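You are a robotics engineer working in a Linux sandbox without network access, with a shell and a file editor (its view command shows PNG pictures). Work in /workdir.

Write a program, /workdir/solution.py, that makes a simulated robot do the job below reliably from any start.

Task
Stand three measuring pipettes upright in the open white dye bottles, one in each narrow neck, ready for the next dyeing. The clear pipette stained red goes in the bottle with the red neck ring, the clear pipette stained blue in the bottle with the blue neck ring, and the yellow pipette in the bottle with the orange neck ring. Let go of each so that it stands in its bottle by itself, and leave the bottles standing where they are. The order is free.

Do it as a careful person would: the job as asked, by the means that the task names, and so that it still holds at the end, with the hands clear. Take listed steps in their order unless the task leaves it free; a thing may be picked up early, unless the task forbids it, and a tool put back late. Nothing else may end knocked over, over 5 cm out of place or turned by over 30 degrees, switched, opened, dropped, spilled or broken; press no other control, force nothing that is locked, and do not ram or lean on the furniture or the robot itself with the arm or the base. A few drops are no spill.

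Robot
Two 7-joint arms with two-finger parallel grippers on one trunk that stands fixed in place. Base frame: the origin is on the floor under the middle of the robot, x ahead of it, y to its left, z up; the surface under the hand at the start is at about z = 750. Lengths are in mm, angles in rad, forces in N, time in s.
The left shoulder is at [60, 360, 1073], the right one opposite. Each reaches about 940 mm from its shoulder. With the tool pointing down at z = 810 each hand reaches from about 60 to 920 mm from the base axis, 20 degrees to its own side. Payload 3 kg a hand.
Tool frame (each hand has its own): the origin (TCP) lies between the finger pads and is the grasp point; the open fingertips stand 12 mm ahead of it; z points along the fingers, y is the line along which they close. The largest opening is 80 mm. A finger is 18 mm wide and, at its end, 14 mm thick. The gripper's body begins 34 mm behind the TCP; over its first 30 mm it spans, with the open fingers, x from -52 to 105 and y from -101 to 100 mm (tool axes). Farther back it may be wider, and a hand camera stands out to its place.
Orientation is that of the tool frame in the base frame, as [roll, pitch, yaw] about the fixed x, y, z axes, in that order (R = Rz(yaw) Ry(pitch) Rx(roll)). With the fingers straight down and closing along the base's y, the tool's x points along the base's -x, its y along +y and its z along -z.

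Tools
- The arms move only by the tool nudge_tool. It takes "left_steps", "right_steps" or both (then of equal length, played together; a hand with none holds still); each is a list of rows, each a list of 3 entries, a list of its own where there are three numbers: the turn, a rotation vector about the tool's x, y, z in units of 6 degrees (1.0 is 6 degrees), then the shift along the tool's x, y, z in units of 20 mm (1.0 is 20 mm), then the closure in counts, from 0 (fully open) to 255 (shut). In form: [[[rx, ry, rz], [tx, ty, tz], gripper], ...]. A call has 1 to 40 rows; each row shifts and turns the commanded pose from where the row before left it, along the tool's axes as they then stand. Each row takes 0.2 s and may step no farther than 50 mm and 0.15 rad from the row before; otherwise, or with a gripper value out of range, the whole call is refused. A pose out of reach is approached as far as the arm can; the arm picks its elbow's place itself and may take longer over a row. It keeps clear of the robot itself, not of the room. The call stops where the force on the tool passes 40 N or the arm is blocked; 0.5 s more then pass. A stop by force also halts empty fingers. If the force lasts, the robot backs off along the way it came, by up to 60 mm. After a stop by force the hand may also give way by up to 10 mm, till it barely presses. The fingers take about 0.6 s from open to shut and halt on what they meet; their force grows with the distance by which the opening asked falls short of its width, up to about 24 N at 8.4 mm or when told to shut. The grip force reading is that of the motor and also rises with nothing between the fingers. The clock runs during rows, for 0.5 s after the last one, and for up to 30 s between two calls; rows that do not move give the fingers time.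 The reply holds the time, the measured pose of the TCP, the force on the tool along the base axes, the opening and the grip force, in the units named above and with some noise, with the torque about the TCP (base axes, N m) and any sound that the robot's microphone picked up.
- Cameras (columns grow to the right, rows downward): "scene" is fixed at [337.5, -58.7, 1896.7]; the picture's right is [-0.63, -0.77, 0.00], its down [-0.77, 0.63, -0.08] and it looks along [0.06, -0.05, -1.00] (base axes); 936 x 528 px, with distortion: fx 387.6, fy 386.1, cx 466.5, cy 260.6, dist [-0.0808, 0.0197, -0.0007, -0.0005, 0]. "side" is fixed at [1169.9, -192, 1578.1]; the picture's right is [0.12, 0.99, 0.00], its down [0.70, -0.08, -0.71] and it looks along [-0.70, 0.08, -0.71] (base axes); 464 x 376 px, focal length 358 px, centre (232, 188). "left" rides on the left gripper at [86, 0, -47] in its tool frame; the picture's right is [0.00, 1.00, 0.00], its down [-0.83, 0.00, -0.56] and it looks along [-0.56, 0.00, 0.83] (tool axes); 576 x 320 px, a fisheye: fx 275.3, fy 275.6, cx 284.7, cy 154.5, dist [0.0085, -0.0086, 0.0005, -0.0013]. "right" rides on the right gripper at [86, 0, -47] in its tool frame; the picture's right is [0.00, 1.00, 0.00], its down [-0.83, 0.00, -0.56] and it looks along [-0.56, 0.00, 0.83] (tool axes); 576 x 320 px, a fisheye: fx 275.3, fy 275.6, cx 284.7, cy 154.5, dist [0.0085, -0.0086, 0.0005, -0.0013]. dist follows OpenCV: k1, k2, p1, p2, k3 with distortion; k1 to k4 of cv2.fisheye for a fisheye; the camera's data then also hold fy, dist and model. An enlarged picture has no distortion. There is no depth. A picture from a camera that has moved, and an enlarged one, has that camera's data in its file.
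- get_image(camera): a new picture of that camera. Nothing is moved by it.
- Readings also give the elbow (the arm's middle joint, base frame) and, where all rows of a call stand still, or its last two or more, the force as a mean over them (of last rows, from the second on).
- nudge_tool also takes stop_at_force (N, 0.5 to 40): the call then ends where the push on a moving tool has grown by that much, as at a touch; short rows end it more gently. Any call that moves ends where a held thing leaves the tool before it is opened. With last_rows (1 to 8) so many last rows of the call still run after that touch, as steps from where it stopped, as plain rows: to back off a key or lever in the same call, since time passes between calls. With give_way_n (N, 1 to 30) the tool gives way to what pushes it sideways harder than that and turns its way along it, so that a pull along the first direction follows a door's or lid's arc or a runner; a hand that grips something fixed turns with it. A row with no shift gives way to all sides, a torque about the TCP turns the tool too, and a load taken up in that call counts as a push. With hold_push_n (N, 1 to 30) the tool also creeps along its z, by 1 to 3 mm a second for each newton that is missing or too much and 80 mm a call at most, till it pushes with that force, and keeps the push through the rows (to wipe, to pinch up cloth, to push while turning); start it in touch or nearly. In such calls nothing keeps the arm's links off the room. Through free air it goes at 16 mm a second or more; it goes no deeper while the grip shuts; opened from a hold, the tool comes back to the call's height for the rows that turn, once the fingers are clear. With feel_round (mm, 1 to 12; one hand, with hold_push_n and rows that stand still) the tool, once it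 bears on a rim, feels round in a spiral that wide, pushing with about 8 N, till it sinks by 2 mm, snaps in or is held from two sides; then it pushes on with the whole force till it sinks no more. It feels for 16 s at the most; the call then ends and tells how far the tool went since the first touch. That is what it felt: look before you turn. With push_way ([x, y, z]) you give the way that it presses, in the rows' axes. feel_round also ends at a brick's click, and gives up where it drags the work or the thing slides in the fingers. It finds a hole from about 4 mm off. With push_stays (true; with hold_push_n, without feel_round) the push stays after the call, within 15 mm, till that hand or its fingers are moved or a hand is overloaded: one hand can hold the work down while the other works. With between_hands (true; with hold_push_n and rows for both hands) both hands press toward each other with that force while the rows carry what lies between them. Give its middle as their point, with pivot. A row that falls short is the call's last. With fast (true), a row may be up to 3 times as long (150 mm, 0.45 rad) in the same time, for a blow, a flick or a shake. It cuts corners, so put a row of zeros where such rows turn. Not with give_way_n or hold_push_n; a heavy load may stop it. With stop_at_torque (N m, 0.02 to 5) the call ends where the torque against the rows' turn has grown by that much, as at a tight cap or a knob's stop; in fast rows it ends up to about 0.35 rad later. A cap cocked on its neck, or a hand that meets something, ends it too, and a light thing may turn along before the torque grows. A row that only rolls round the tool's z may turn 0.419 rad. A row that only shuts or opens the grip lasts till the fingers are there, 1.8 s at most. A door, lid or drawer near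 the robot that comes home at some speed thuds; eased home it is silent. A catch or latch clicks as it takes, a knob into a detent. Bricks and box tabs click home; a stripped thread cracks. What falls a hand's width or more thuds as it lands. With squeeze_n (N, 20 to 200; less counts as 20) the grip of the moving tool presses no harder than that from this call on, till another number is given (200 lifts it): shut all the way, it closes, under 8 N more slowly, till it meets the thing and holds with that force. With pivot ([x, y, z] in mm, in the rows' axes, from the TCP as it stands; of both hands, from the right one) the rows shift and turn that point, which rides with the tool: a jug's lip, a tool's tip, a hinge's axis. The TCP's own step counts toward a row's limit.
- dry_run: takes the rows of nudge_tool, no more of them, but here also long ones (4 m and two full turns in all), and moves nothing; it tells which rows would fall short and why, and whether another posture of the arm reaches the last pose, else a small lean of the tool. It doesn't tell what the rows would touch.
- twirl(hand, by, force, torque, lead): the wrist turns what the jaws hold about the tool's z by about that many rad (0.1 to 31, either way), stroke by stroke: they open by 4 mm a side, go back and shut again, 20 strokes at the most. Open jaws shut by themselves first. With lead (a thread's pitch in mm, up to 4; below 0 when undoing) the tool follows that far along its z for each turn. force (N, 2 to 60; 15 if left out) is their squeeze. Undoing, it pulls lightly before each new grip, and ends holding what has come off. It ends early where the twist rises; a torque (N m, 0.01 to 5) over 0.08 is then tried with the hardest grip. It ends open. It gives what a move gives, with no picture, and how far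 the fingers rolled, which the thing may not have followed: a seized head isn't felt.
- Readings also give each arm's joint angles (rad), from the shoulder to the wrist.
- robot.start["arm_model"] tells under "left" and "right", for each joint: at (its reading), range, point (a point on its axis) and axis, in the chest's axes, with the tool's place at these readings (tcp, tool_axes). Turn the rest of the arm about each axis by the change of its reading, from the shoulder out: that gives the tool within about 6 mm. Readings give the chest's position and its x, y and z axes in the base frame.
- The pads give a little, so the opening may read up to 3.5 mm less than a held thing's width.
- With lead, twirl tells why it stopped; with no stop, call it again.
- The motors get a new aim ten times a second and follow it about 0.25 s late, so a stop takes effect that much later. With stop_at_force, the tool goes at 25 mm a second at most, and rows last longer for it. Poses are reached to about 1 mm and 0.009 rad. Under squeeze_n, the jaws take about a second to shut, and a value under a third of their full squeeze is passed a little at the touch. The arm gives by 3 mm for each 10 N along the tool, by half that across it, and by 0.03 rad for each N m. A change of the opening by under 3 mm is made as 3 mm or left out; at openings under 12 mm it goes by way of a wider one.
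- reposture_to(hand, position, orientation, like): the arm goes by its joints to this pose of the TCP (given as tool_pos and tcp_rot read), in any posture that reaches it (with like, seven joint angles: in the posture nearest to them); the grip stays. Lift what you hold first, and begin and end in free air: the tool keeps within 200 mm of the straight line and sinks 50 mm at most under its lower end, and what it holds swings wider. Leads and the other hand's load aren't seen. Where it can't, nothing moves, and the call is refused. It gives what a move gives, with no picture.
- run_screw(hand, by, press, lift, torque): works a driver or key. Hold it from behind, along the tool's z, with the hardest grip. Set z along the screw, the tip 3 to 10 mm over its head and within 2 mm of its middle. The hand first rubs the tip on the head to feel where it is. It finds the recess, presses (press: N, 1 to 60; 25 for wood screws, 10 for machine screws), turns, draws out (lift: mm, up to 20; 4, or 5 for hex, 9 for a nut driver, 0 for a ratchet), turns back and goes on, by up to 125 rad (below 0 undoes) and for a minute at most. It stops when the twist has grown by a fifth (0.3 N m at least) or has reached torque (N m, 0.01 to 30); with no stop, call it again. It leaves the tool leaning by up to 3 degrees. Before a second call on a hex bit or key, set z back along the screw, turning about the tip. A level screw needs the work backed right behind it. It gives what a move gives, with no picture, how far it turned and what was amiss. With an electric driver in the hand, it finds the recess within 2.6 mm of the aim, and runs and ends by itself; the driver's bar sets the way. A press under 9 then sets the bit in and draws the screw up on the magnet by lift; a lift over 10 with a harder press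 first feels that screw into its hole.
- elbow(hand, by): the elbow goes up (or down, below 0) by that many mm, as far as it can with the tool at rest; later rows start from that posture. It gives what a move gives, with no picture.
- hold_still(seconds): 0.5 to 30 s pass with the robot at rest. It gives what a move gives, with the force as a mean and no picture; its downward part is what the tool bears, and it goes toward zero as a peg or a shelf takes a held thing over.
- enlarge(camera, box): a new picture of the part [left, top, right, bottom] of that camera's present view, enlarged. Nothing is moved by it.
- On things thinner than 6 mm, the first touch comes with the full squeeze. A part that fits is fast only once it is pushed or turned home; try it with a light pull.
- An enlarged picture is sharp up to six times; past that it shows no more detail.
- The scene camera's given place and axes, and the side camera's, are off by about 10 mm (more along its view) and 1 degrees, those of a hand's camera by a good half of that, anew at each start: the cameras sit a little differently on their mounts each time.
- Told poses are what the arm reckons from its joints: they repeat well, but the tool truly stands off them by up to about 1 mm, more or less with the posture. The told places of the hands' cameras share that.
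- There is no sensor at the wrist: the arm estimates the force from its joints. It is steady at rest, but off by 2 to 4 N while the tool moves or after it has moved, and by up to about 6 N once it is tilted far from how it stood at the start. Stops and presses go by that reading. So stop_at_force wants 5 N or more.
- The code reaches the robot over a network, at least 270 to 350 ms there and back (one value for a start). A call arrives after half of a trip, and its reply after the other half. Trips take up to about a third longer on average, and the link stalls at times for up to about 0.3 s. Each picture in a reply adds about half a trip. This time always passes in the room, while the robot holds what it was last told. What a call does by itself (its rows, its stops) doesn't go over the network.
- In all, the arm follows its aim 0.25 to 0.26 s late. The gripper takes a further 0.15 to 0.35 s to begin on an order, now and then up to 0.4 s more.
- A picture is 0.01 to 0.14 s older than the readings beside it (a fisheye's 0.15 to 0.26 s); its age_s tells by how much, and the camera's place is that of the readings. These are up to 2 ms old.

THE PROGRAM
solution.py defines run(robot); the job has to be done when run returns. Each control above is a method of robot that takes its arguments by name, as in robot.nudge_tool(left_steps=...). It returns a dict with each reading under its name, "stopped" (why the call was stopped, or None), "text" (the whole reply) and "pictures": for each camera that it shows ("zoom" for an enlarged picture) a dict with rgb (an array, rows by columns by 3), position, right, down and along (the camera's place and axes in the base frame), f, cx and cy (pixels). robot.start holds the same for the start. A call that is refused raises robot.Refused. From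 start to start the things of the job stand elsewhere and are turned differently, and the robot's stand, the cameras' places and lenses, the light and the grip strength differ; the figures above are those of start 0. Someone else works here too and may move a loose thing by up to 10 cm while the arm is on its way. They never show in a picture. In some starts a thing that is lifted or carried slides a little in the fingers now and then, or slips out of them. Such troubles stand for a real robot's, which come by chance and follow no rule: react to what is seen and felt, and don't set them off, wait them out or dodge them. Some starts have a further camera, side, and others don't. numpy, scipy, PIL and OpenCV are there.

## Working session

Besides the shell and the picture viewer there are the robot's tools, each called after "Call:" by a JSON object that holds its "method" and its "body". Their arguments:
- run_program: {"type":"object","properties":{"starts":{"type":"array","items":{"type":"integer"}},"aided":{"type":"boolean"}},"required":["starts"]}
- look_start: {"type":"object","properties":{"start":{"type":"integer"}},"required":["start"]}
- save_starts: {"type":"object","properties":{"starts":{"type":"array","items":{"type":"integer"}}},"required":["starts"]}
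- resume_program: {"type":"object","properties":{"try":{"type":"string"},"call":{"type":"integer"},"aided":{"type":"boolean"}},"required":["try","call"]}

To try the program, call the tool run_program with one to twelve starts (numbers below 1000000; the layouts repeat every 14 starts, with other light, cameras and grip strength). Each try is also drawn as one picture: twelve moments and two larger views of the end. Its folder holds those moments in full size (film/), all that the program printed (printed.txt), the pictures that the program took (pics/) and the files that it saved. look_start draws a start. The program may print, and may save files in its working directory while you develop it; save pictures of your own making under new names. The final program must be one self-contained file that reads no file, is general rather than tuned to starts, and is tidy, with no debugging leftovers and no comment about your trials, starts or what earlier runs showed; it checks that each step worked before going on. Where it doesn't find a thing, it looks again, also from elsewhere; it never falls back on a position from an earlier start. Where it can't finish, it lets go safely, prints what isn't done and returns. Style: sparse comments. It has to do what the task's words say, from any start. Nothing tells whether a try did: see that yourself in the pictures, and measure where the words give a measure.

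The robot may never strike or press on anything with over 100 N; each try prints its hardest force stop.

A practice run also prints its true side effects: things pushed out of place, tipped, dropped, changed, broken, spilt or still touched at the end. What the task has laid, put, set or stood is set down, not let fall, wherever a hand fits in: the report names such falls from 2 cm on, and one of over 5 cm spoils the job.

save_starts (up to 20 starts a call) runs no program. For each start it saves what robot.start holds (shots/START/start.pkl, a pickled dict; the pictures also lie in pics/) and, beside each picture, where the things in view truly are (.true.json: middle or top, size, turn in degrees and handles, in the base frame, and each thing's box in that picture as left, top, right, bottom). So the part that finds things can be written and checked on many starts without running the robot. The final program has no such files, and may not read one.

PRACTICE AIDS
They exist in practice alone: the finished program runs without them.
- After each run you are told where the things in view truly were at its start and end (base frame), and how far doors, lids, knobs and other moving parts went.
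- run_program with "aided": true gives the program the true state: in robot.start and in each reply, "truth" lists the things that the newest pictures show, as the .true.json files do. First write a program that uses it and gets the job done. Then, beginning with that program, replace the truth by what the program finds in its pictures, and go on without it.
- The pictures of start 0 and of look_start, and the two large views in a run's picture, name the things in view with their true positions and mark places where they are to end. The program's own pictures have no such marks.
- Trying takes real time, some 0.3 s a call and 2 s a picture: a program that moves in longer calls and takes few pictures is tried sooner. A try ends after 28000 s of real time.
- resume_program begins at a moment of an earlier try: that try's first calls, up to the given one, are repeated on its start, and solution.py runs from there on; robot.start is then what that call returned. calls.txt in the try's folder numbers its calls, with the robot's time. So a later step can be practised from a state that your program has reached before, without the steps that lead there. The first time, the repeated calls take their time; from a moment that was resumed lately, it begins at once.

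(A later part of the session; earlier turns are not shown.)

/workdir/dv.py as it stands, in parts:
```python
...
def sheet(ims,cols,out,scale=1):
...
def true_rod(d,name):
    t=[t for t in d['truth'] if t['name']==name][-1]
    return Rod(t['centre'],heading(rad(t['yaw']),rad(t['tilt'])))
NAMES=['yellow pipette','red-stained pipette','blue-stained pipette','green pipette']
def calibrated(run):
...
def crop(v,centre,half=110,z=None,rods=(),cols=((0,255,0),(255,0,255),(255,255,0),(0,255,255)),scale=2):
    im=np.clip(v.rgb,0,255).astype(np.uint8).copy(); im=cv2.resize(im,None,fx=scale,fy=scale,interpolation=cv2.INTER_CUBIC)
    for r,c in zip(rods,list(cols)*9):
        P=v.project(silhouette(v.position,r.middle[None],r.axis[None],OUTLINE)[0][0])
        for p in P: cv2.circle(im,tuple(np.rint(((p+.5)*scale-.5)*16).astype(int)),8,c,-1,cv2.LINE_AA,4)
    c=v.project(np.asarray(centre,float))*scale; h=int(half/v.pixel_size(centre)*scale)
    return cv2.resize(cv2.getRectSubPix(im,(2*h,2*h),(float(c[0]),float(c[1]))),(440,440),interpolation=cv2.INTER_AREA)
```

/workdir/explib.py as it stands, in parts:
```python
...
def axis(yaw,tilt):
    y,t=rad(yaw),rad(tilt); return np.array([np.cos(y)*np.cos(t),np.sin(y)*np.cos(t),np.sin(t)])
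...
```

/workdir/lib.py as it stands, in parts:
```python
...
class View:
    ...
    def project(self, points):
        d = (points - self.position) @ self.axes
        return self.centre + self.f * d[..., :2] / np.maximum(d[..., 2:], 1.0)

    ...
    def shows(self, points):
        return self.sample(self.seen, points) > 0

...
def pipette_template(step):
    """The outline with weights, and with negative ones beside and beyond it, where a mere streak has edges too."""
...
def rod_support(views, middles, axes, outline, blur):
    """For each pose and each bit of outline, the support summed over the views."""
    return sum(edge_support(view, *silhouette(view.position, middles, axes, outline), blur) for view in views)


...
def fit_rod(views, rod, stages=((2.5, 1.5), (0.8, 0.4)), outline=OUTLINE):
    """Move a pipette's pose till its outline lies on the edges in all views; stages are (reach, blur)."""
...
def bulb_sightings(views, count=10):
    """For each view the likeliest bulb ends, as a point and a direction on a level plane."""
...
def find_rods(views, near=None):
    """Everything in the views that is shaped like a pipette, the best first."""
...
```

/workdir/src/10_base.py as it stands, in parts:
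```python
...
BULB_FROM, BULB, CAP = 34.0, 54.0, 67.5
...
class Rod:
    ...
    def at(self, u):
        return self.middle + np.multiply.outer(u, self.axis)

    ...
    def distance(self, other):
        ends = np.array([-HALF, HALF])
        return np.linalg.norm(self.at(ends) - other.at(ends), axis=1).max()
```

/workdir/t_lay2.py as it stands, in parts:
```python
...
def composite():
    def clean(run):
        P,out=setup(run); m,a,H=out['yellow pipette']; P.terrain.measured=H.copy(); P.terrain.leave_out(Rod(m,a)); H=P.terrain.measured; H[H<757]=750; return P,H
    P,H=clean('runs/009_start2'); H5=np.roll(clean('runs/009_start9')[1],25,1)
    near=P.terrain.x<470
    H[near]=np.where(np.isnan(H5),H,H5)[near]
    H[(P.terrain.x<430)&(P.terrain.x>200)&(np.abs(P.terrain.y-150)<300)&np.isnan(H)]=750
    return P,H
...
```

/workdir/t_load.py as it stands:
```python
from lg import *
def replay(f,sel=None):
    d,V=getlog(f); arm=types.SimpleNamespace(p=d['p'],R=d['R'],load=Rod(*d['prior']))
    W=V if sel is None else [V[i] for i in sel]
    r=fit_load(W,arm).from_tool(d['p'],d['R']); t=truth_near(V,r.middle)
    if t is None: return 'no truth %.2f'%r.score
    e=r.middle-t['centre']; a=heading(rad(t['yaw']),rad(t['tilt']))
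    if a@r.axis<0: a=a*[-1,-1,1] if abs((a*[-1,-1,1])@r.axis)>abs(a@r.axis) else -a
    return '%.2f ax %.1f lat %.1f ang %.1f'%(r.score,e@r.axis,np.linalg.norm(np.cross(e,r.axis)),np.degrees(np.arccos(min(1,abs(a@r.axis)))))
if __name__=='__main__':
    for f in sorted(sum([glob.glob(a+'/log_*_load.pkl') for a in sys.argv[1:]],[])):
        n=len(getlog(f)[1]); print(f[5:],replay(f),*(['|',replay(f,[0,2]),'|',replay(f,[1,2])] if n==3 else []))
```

View /workdir/runs/011_start5/film.png

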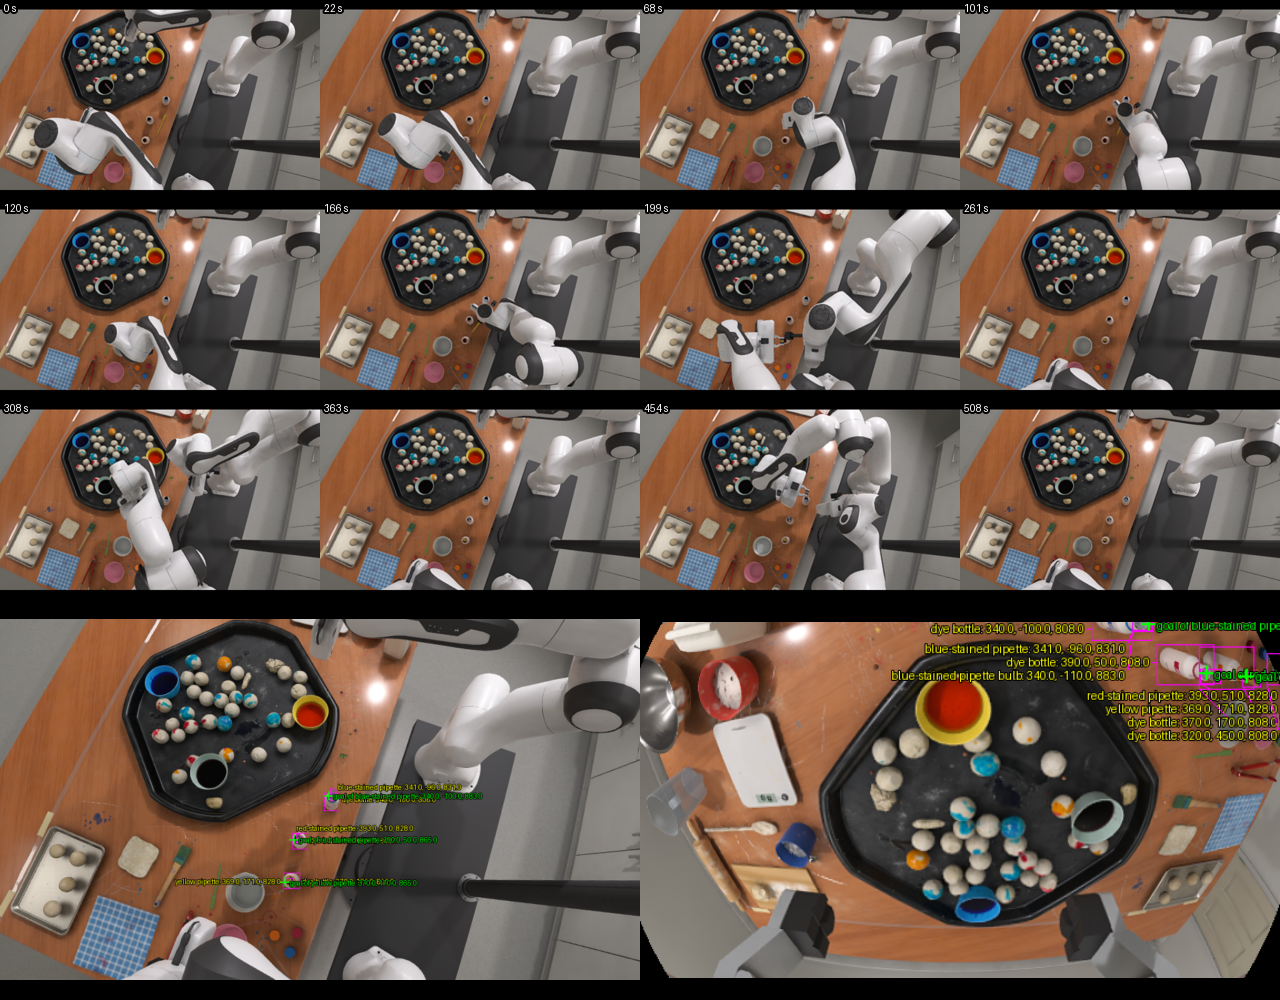

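```bash
cd /workdir && python lg.py runs/011_start5/log_{203,211,216}_standing.pkl runs/011_start5/log_120_load.pkl runs/011_start5/log_174_load.pkl runs/011_start5/log_035_there.pkl; python t_load.py runs/011_start5
```

```text
runs/011_start5/log_203_standing.pkl fit [392.65  50.17 827.44] [-0.07 -0.09  0.99] 0.51 truth ([393.0, 51.0, 828.0], -111.0, 92)
runs/011_start5/log_211_standing.pkl fit [ 341.01 -101.24  828.48] [ 0.01 -0.13  0.99] 0.46 truth ([341.0, -96.0, 831.0], -87.0, 96)
runs/011_start5/log_216_standing.pkl fit [371.16 170.35 828.45] [ 0.02 -0.08  1.  ] 0.64 truth ([369.0, 171.0, 828.0], -49.0, 90)
runs/011_start5/log_120_load.pkl fit [390.21  47.75 961.23] [0.01 0.03 1.  ] 0.30 truth ([391.0, 47.0, 961.0], 173.0, 90)
runs/011_start5/log_174_load.pkl fit [343.33 -95.5  943.13] [0.02 0.02 1.  ] 0.43 truth ([340.0, -99.0, 947.0], 81.0, 90)
runs/011_start5/log_035_there.pkl fit [314.8   48.18 756.08] [-0.03 -1.    0.02] 0.63 truth ([315.0, 48.0, 755.0], -92.0, 2)
011_start5/log_068_load.pkl 0.71 ax 1.9 lat 1.8 ang 0.6 | 0.67 ax 4.5 lat 1.9 ang 0.6 | 0.60 ax 2.4 lat 2.3 ang 4.0
011_start5/log_071_load.pkl 0.58 ax 5.1 lat 1.9 ang 4.1
011_start5/log_080_load.pkl 0.65 ax 3.0 lat 1.1 ang 1.0 | 0.65 ax -0.8 lat 5.6 ang 0.7 | 0.57 ax 4.1 lat 1.1 ang 0.7
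011_start5/log_087_load.pkl 0.80 ax 2.0 lat 1.4 ang 0.9 | 0.72 ax 1.4 lat 1.4 ang 1.2 | 0.72 ax 2.8 lat 1.4 ang 1.8
011_start5/log_090_load.pkl 0.68 ax 3.7 lat 1.5 ang 1.5
011_start5/log_120_load.pkl 0.30 ax 0.2 lat 1.1 ang 1.5 | 0.32 ax 0.8 lat 0.7 ang 2.5 | 0.30 ax -0.3 lat 1.1 ang 2.0
011_start5/log_128_load.pkl 0.36 ax -0.0 lat 0.9 ang 2.0 | 0.30 ax 0.5 lat 0.4 ang 0.2 | 0.33 ax -0.3 lat 0.6 ang 2.4
011_start5/log_131_load.pkl 0.29 ax 2.5 lat 1.5 ang 2.3
011_start5/log_161_load.pkl 0.42 ax 0.2 lat 0.9 ang 0.2 | 0.34 ax 6.7 lat 4.6 ang 0.2 | 0.49 ax -6.0 lat 5.9 ang 1.6
011_start5/log_171_load.pkl 0.47 ax -0.3 lat 1.6 ang 0.1 | 0.41 ax 1.7 lat 2.1 ang 0.4 | 0.45 ax -3.7 lat 5.3 ang 2.4
011_start5/log_174_load.pkl 0.43 ax -3.7 lat 4.9 ang 1.6Traceback (most recent call last):
  File "/workdir/t_load.py", line 12, in <module>
    n=len(getlog(f)[1]); print(f[5:],replay(f),*(['|',replay(f,[0,2]),'|',replay(f,[1,2])] if n==3 else []))
                                                                          ~~~~~~^^^^^^^^^
  File "/workdir/t_load.py", line 5, in replay
    r=fit_load(W,arm).from_tool(d['p'],d['R']); t=truth_near(V,r.middle)
      ~~~~~~~~^^^^^^^
  File "/workdir/lib.py", line 773, in fit_load
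    best = (support(middles, axes, outline, 0.8) * (1 - 0.003 * np.abs(slides[:, 0]))).argmax()
            ~~~~~~~^^^^^^^^^^^^^^^^^^^^^^^^^^^^^
  File "/workdir/lib.py", line 768, in support
    return rod_support(views, arm.p + middles @ arm.R.T, axes @ arm.R.T, outline, blur).mean(1)
           ~~~~~~~~~~~^^^^^^^^^^^^^^^^^^^^^^^^^^^^^^^^^^^^^^^^^^^^^^^^^^^^^^^^^^^^^^^^^
  File "/workdir/lib.py", line 538, in rod_support
    return sum(edge_support(view, *silhouette(view.position, middles, axes, outline), blur) for view in views)
  File "/workdir/lib.py", line 538, in <genexpr>
    return sum(edge_support(view, *silhouette(view.position, middles, axes, outline), blur) for view in views)
               ~~~~~~~~~~~~^^^^^^^^^^^^^^^^^^^^^^^^^^^^^^^^^^^^^^^^^^^^^^^^^^^^^^^^^^^^^^^^
  File "/workdir/lib.py", line 522, in edge_support
    field = pick(view.edges(min(blur / view.pixel_size(points.reshape(-1, 3)[0]), 12)), pixels)
                 ~~~~~~~~~~^^^^^^^^^^^^^^^^^^^^^^^^^^^^^^^^^^^^^^^^^^^^^^^^^^^^^^^^^^^
  File "/workdir/lib.py", line 348, in edges
    field = edge_field(self.rgb) if blur == 0 else cv2.GaussianBlur(self.edges(0), (0, 0), blur)
                                                   ~~~~~~~~~~~~~~~~^^^^^^^^^^^^^^^^^^^^^^^^^^^^^
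cv2.error: OpenCV(4.12.0) /io/opencv/modules/imgproc/src/smooth.dispatch.cpp:293: error: (-215:Assertion failed) ksize.width > 0 && ksize.width % 2 == 1 && ksize.height > 0 && ksize.height % 2 == 1 in function 'createGaussianKernels'
```

View /workdir/v/a.png

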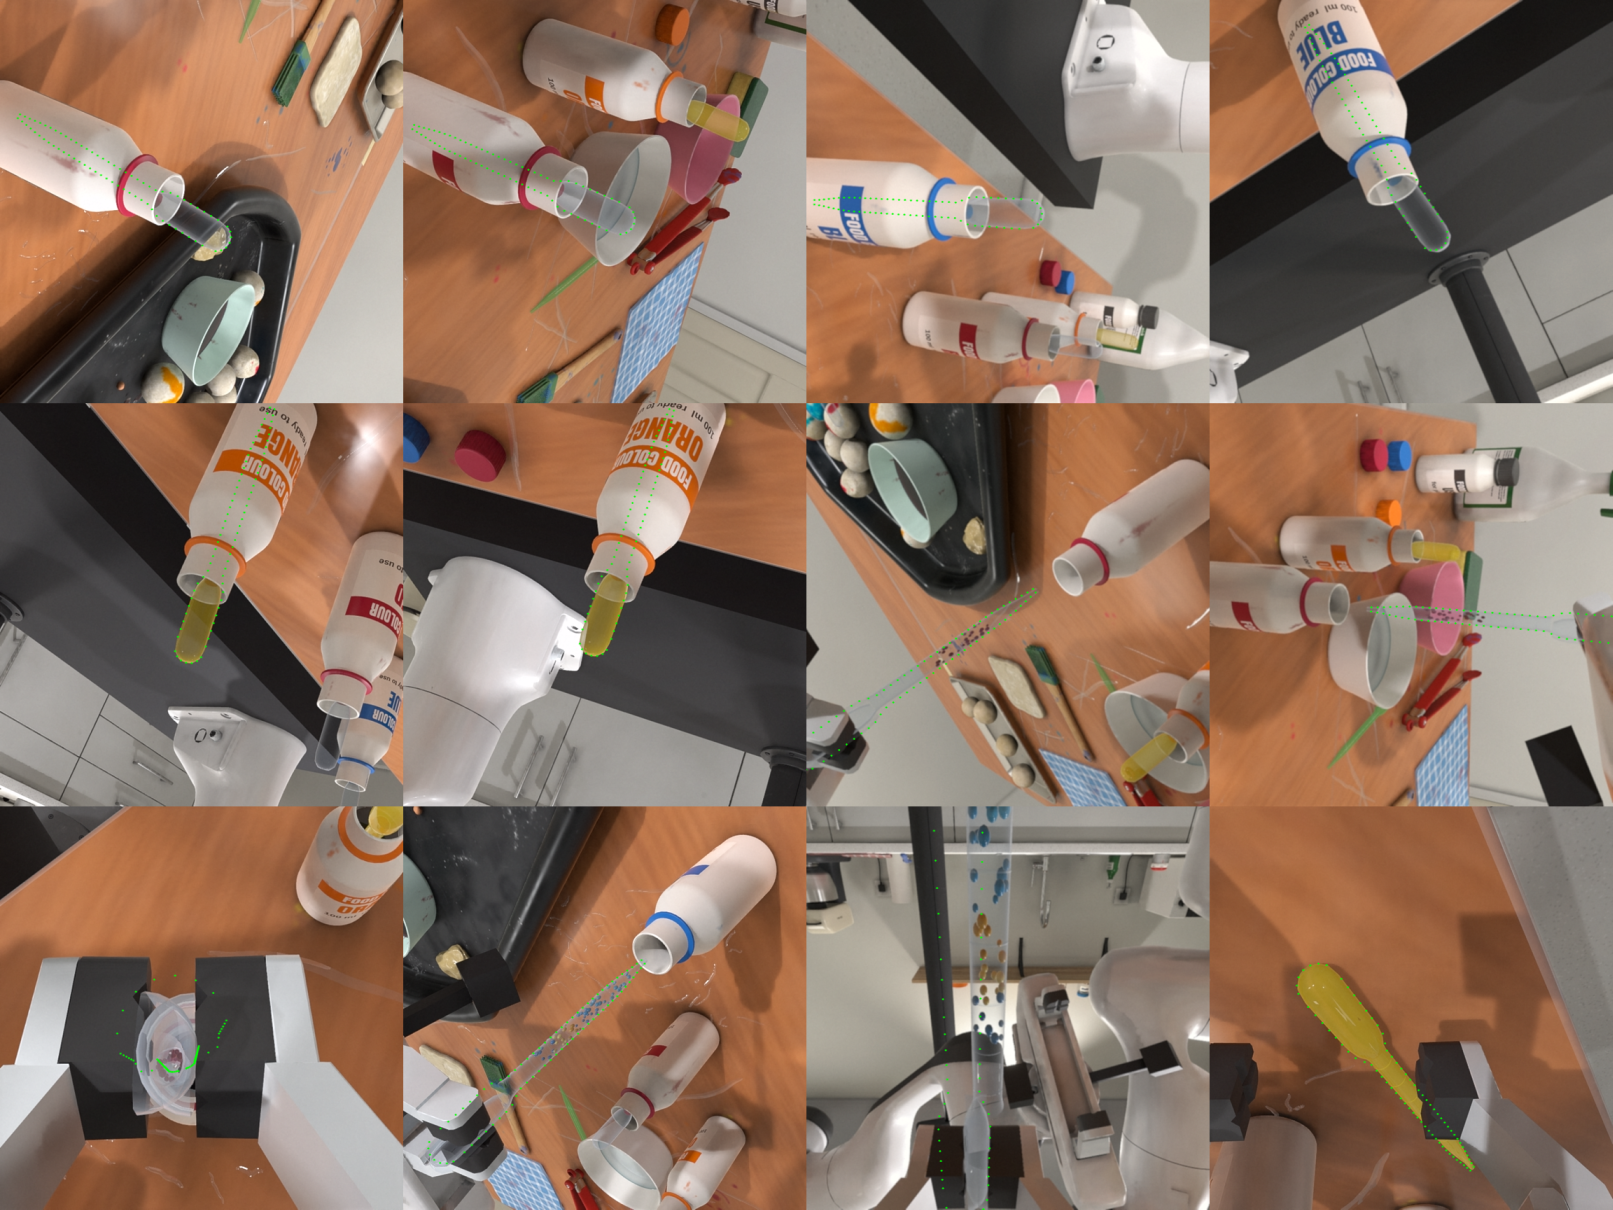

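```bash
cd /workdir && cat > t_det4.py <<'EOF'
from lg import *
ims=[]
for run in ['runs/009_start6','runs/009_start12','runs/009_start2']:
    d,c,sv,cl=calibrated(run); T=true_rod(d,NAMES[2])
    W=[v for v in sv if v.shows(T.at(np.array([CAP,CAP-40]))).all()]
    S=[(sv.index(v),np.linalg.norm(v.project(p)-v.project(T.at(CAP))),np.degrees(np.arccos(w@T.axis))) for v,p,w in bulb_sightings(sv) if np.linalg.norm(p-T.at(CAP))<60]
    o,w=pipette_template(5.)
    r=fit_rod(W,T)
    print(run,[sv.index(v) for v in W],np.round(S,1).tolist(),'true fit',r.distance(T),rod_support(W,r.middle[None],r.axis[None],o,0.)@w/len(W))
    print([(round(x.score,2),x.middle.round(),x.axis) for x in find_rods(sv) if np.linalg.norm(x.at(CAP)-T.at(CAP))<40])
    ims+=[crop(v,T.middle,110) for v in W[:4]]+[np.zeros((9,9,3))]*(4-len(W[:4]))
sheet(ims,4,'v/a.png',.8)
EOF
python t_det4.py
```

```text
runs/009_start6 [2, 3, 7] [[2.0, 3.2, 3.0], [2.0, 38.4, 175.0], [3.0, 2.9, 1.0], [3.0, 44.7, 167.0], [7.0, 38.5, 175.0]] true fit 4.052439069759935 [0.57]
[(np.float64(-0.49), array([ 892., -123.,  771.]), array([-0.38,  0.82,  0.42]))]
runs/009_start12 [2, 3, 7] [[2.0, 39.5, 175.0], [2.0, 3.2, 1.0], [3.0, 4.6, 1.0], [3.0, 27.9, 179.0], [7.0, 1.4, 35.0], [7.0, 37.6, 175.0], [7.0, 20.9, 83.0]] true fit 4.148990148842638 [0.52]
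[(np.float64(0.52), array([ 870., -183.,  805.]), array([-0.04,  1.  , -0.02]))]
runs/009_start2 [2, 3, 7] [[2.0, 40.1, 157.0], [2.0, 2.9, 3.0], [3.0, 0.9, 1.0], [3.0, 31.7, 179.0], [3.0, 58.6, 33.0], [7.0, 2.7, 35.0], [7.0, 37.7, 175.0]] true fit 5.930814452047825 [0.52]
[(np.float64(0.52), array([ 873., -185.,  797.]), array([-0.08,  1.  ,  0.03]))]
```

View /workdir/v/a.png

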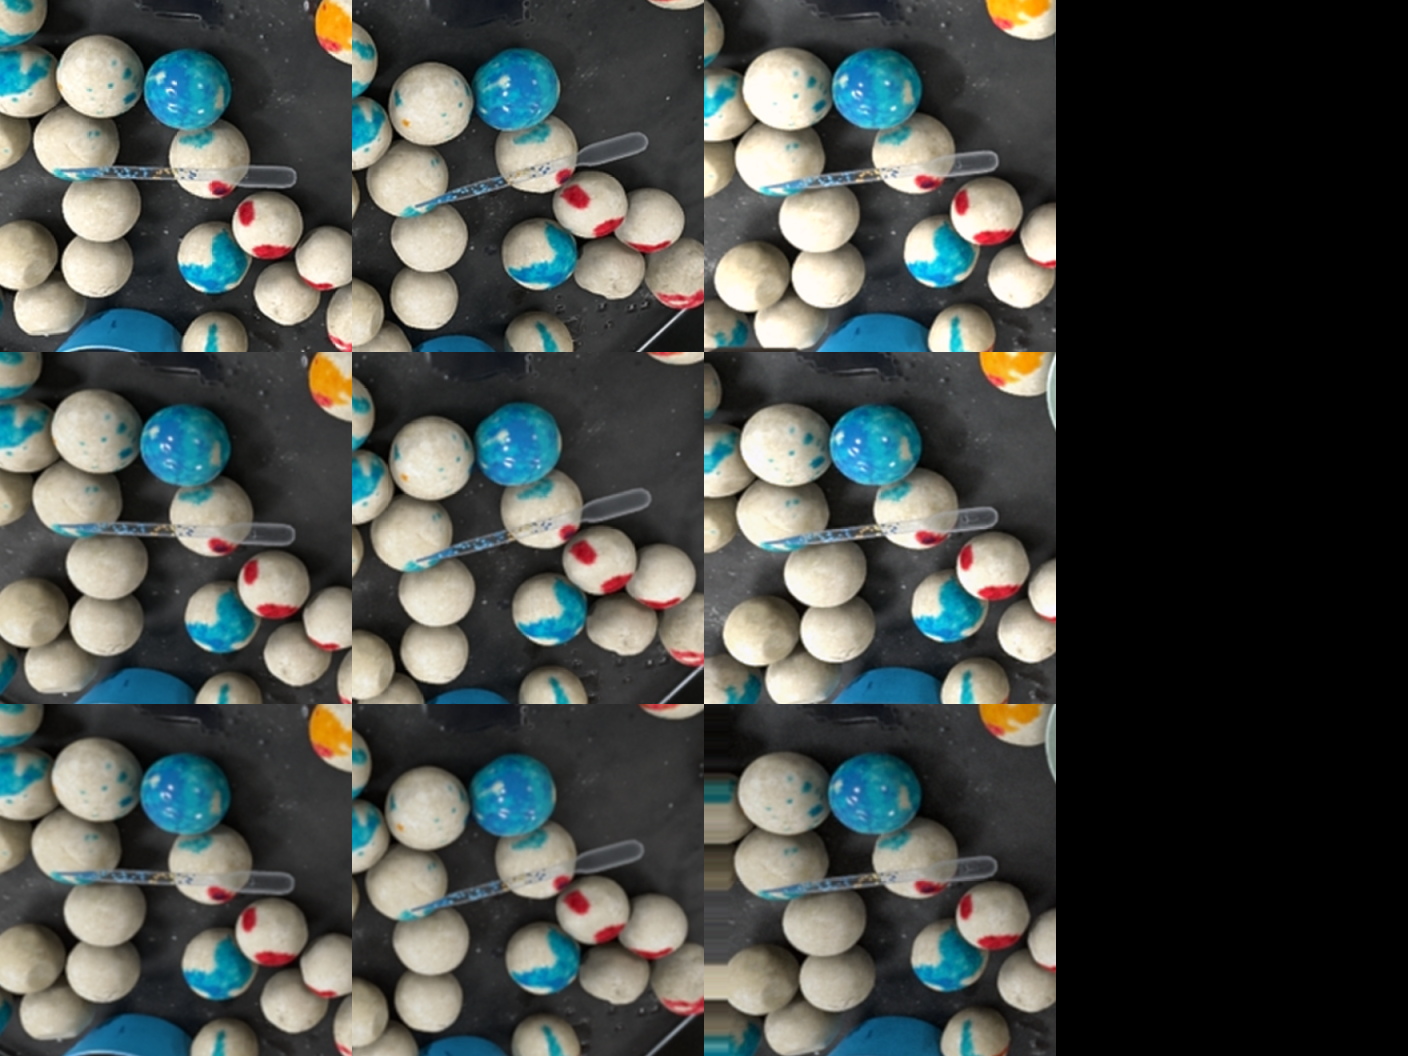

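```bash
cd /workdir && ls -la src && wc -l src/*.py && cat build.sh && cat dev_tail.py
```

```text
total 116
drwxr-xr-x 2 agent agent  4096 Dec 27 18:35 .
drwxr-xr-x 8 agent agent  4096 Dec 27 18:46 ..
-rw-r--r-- 1 agent agent  3328 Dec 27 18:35 10_base.py
-rw-r--r-- 1 agent agent  8167 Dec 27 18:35 20_body.py
-rw-r--r-- 1 agent agent  5637 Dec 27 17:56 30_view.py
-rw-r--r-- 1 agent agent  5291 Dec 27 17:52 35_calib.py
-rw-r--r-- 1 agent agent  9252 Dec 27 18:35 40_find.py
-rw-r--r-- 1 agent agent  3839 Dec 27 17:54 42_bottles.py
-rw-r--r-- 1 agent agent  2367 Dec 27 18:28 43_held.py
-rw-r--r-- 1 agent agent  4997 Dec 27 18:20 44_relief.py
-rw-r--r-- 1 agent agent  3783 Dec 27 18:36 50_terrain.py
-rw-r--r-- 1 agent agent  8827 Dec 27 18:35 60_motion.py
-rw-r--r-- 1 agent agent 11607 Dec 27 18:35 70_plans.py
-rw-r--r-- 1 agent agent  8479 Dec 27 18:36 75_look.py
-rw-r--r-- 1 agent agent  8255 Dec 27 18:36 80_job.py
  105 src/10_base.py
  169 src/20_body.py
  115 src/30_view.py
  101 src/35_calib.py
  183 src/40_find.py
   72 src/42_bottles.py
   40 src/43_held.py
   87 src/44_relief.py
   76 src/50_terrain.py
  164 src/60_motion.py
  191 src/70_plans.py
  163 src/75_look.py
  182 src/80_job.py
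 1648 total
#!/bin/bash
cd /workdir
if [ "$1" = final ]; then cat src/*.py > solution.py; else cat src/*.py dev_tail.py > solution.py; fi
python -m pyflakes solution.py 2>/dev/null | head
python -c "import ast;ast.parse(open('solution.py').read())"


# ================= development log
import pickle, time, traceback
LOG = []
class Spy:
    def __init__(s, robot): s.r = robot; s.truth = {}; s.t = 0; s.n = 0; s.last = robot.start; s.note(robot.start)
    def note(s, r):
        s.t = r.get('t', s.t)
        for t in r.get('truth', []): s.truth[t['name'] + (str(round(t['centre'][1] / 1000)) if 0 else '')] = t
    def __getattr__(s, k):
        a = getattr(s.r, k)
        if k in ('start', 'Refused'): return a
        def f(**kw):
            try: r = a(**kw)
            except s.r.Refused as e:
                say('  REFUSED', k, e, {x: np.round(y, 2).tolist() for x, y in kw.items() if x in ('position', 'like')}, 'from', s.last['left_joint angles'], s.last['right_joint angles'], kw.get('hand')); raise
            s.note(r); s.n += 1; s.last = r if 't' in r and 'left_tool_pos' in r else s.last; s.any = r
            if r.get('stopped'): say('  stopped', k, str(r['stopped'])[:150])
            return r
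        return f
SPY = None
NOTES = open('notes.txt', 'w')
def say(*a):
    with np.printoptions(precision=1, suppress=True, linewidth=200):
        print('[%3d %4.0fs]' % (SPY.n, SPY.t), *a, file=NOTES, flush=True)
def pack(v):
    return dict(jpg=cv2.imencode('.png', v.raw[..., ::-1])[1], f=v.f, centre=v.centre, told=v.told, told_axes=v.told_axes, tool=v.tool,
                opening=v.opening, error=v.camera.error.copy(), gains=v.camera.gains.copy(), truth=getattr(v, 'truth', None))
def keep(kind, views, **kw):
    pickle.dump(dict(kind=kind, call=SPY.n, views=[pack(v) for v in views], **kw), open('log_%03d_%s.pkl' % (SPY.n, kind), 'wb'))
def rs(r): return '%.2f m=%s a=%s' % (r.score, np.round(r.middle, 1), np.round(r.axis, 3).tolist())
def rt(r): return (r.middle, r.axis, r.score)
def wrap(owner, name, after):
    get = (lambda: owner[name]) if isinstance(owner, dict) else (lambda: getattr(owner, name))
    f = get()
    def g(*a, **k):
        t = time.process_time()
        try: r = f(*a, **k)
        except Setback as e: say(name, 'SETBACK', e); raise
        after(r, time.process_time() - t, *a, **k); return r
    g.__name__ = name
    if isinstance(owner, dict): owner[name] = g
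    else: setattr(owner, name, g)
G = globals()
wrap(Body, 'snap', lambda r, t, *a, **k: setattr(r, 'truth', SPY.any.get('truth')))
wrap(G, 'find_rods', lambda r, t, views, near=None: (keep('rods', views, near=near, rods=[rt(x) for x in r]), say('find_rods %.0fs' % t, len(views), ' | '.join('%.2f %s %s' % (x.score, x.middle.round(), np.round(list(stains(views, x).values()), 2).tolist()) for x in r[:5] if x.score > 0.22))))
wrap(G, 'find_bottles', lambda r, t, views: say('bottles', {k: v.round(1).tolist() for k, v in r.items()}))
wrap(G, 'fit_load', lambda r, t, views, arm: (keep('load', views, p=arm.p, R=arm.R, prior=rt(arm.load), load=rt(r)), say('fit_load %.1fs' % t, arm.side, rs(r), 'shift %.1f' % r.distance(arm.load), 'w %.1f' % arm.width, 'base', r.from_tool(arm.p, arm.R).middle, 'each', np.round([rate_rod([v], r.from_tool(arm.p, arm.R), free_part(OUTLINE, r)) for v in views], 2).tolist())))
wrap(G, 'fit_standing', lambda r, t, views, rim: (keep('standing', views, rim=rim, rod=rt(r)), say('fit_standing', rs(r))))
def _there(r, t, self, arm, rod):
    v = LASTVIEW[0]; keep('there', [v], rod=rt(rod)); say('still_there', r, rs(fit_rod([v], rod, ((1.0, 0.8), (0.5, 0.4)))))
LASTVIEW = [None]
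wrap(Body, 'snap', lambda r, t, *a, **k: LASTVIEW.__setitem__(0, r))
wrap(Observer, 'still_there', _there)
def _grip(r, t, self, rod, rim):
    arm, g, q = r
    say('plan_grip %.0fs' % t, arm.side, 'u=%d a=%.0f flip=%d roll=%.0f open=%.0f cost %.2f' % (g.kind[0], np.degrees(g.kind[1]), g.kind[2], np.degrees(np.arcsin(g.R[2, 1])), g.opening, g.cost), g.p, rs(rod))
wrap(Planner, 'plan_grip', _grip)
wrap(Observer, 'locate', lambda r, t, self, c: pickle.dump(dict(measured=self.terrain.measured.astype(np.float16), bottles=self.terrain.bottles, work=self.terrain.work, filled=self.terrain.filled, rod=rt(r), colour=c), open('terr_%03d.pkl' % SPY.n, 'wb')))
wrap(Body, 'slide', lambda r, t, self, arm, p, *a, **k: say('  slide', arm.side, r, arm.p, 'err', arm.p - p, 'F', SPY.last[arm.side + '_ft_force']))
wrap(Body, 'grip', lambda r, t, self, arm, o: say('  grip', arm.side, o, arm.width))
wrap(Body, 'go', lambda r, t, self, arm, *a, **k: r or say('  go failed', arm.side))
wrap(Job, 'hover', lambda r, t, self, arm, rim: say('hover', arm.side, 'cost %.2f fall %.1f' % (r.cost, r.fall), 'z', np.round(r.R[:, 2], 2).tolist()))
wrap(Job, 'aim', lambda r, t, *a: say('way', r))
for n in ('survey', 'pick', 'hand_over', 'aim', 'stand', 'put_down', 'recover'):
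    wrap(Job, n, lambda r, t, *a, n=n: say(n, 'done', *[x for x in a[1:] if isinstance(x, str)]))
_run = run
def run(robot):
    global SPY
    SPY = Spy(robot)
    try: _run(SPY)
    except Exception: say(traceback.format_exc()); raise
    say('end')
```

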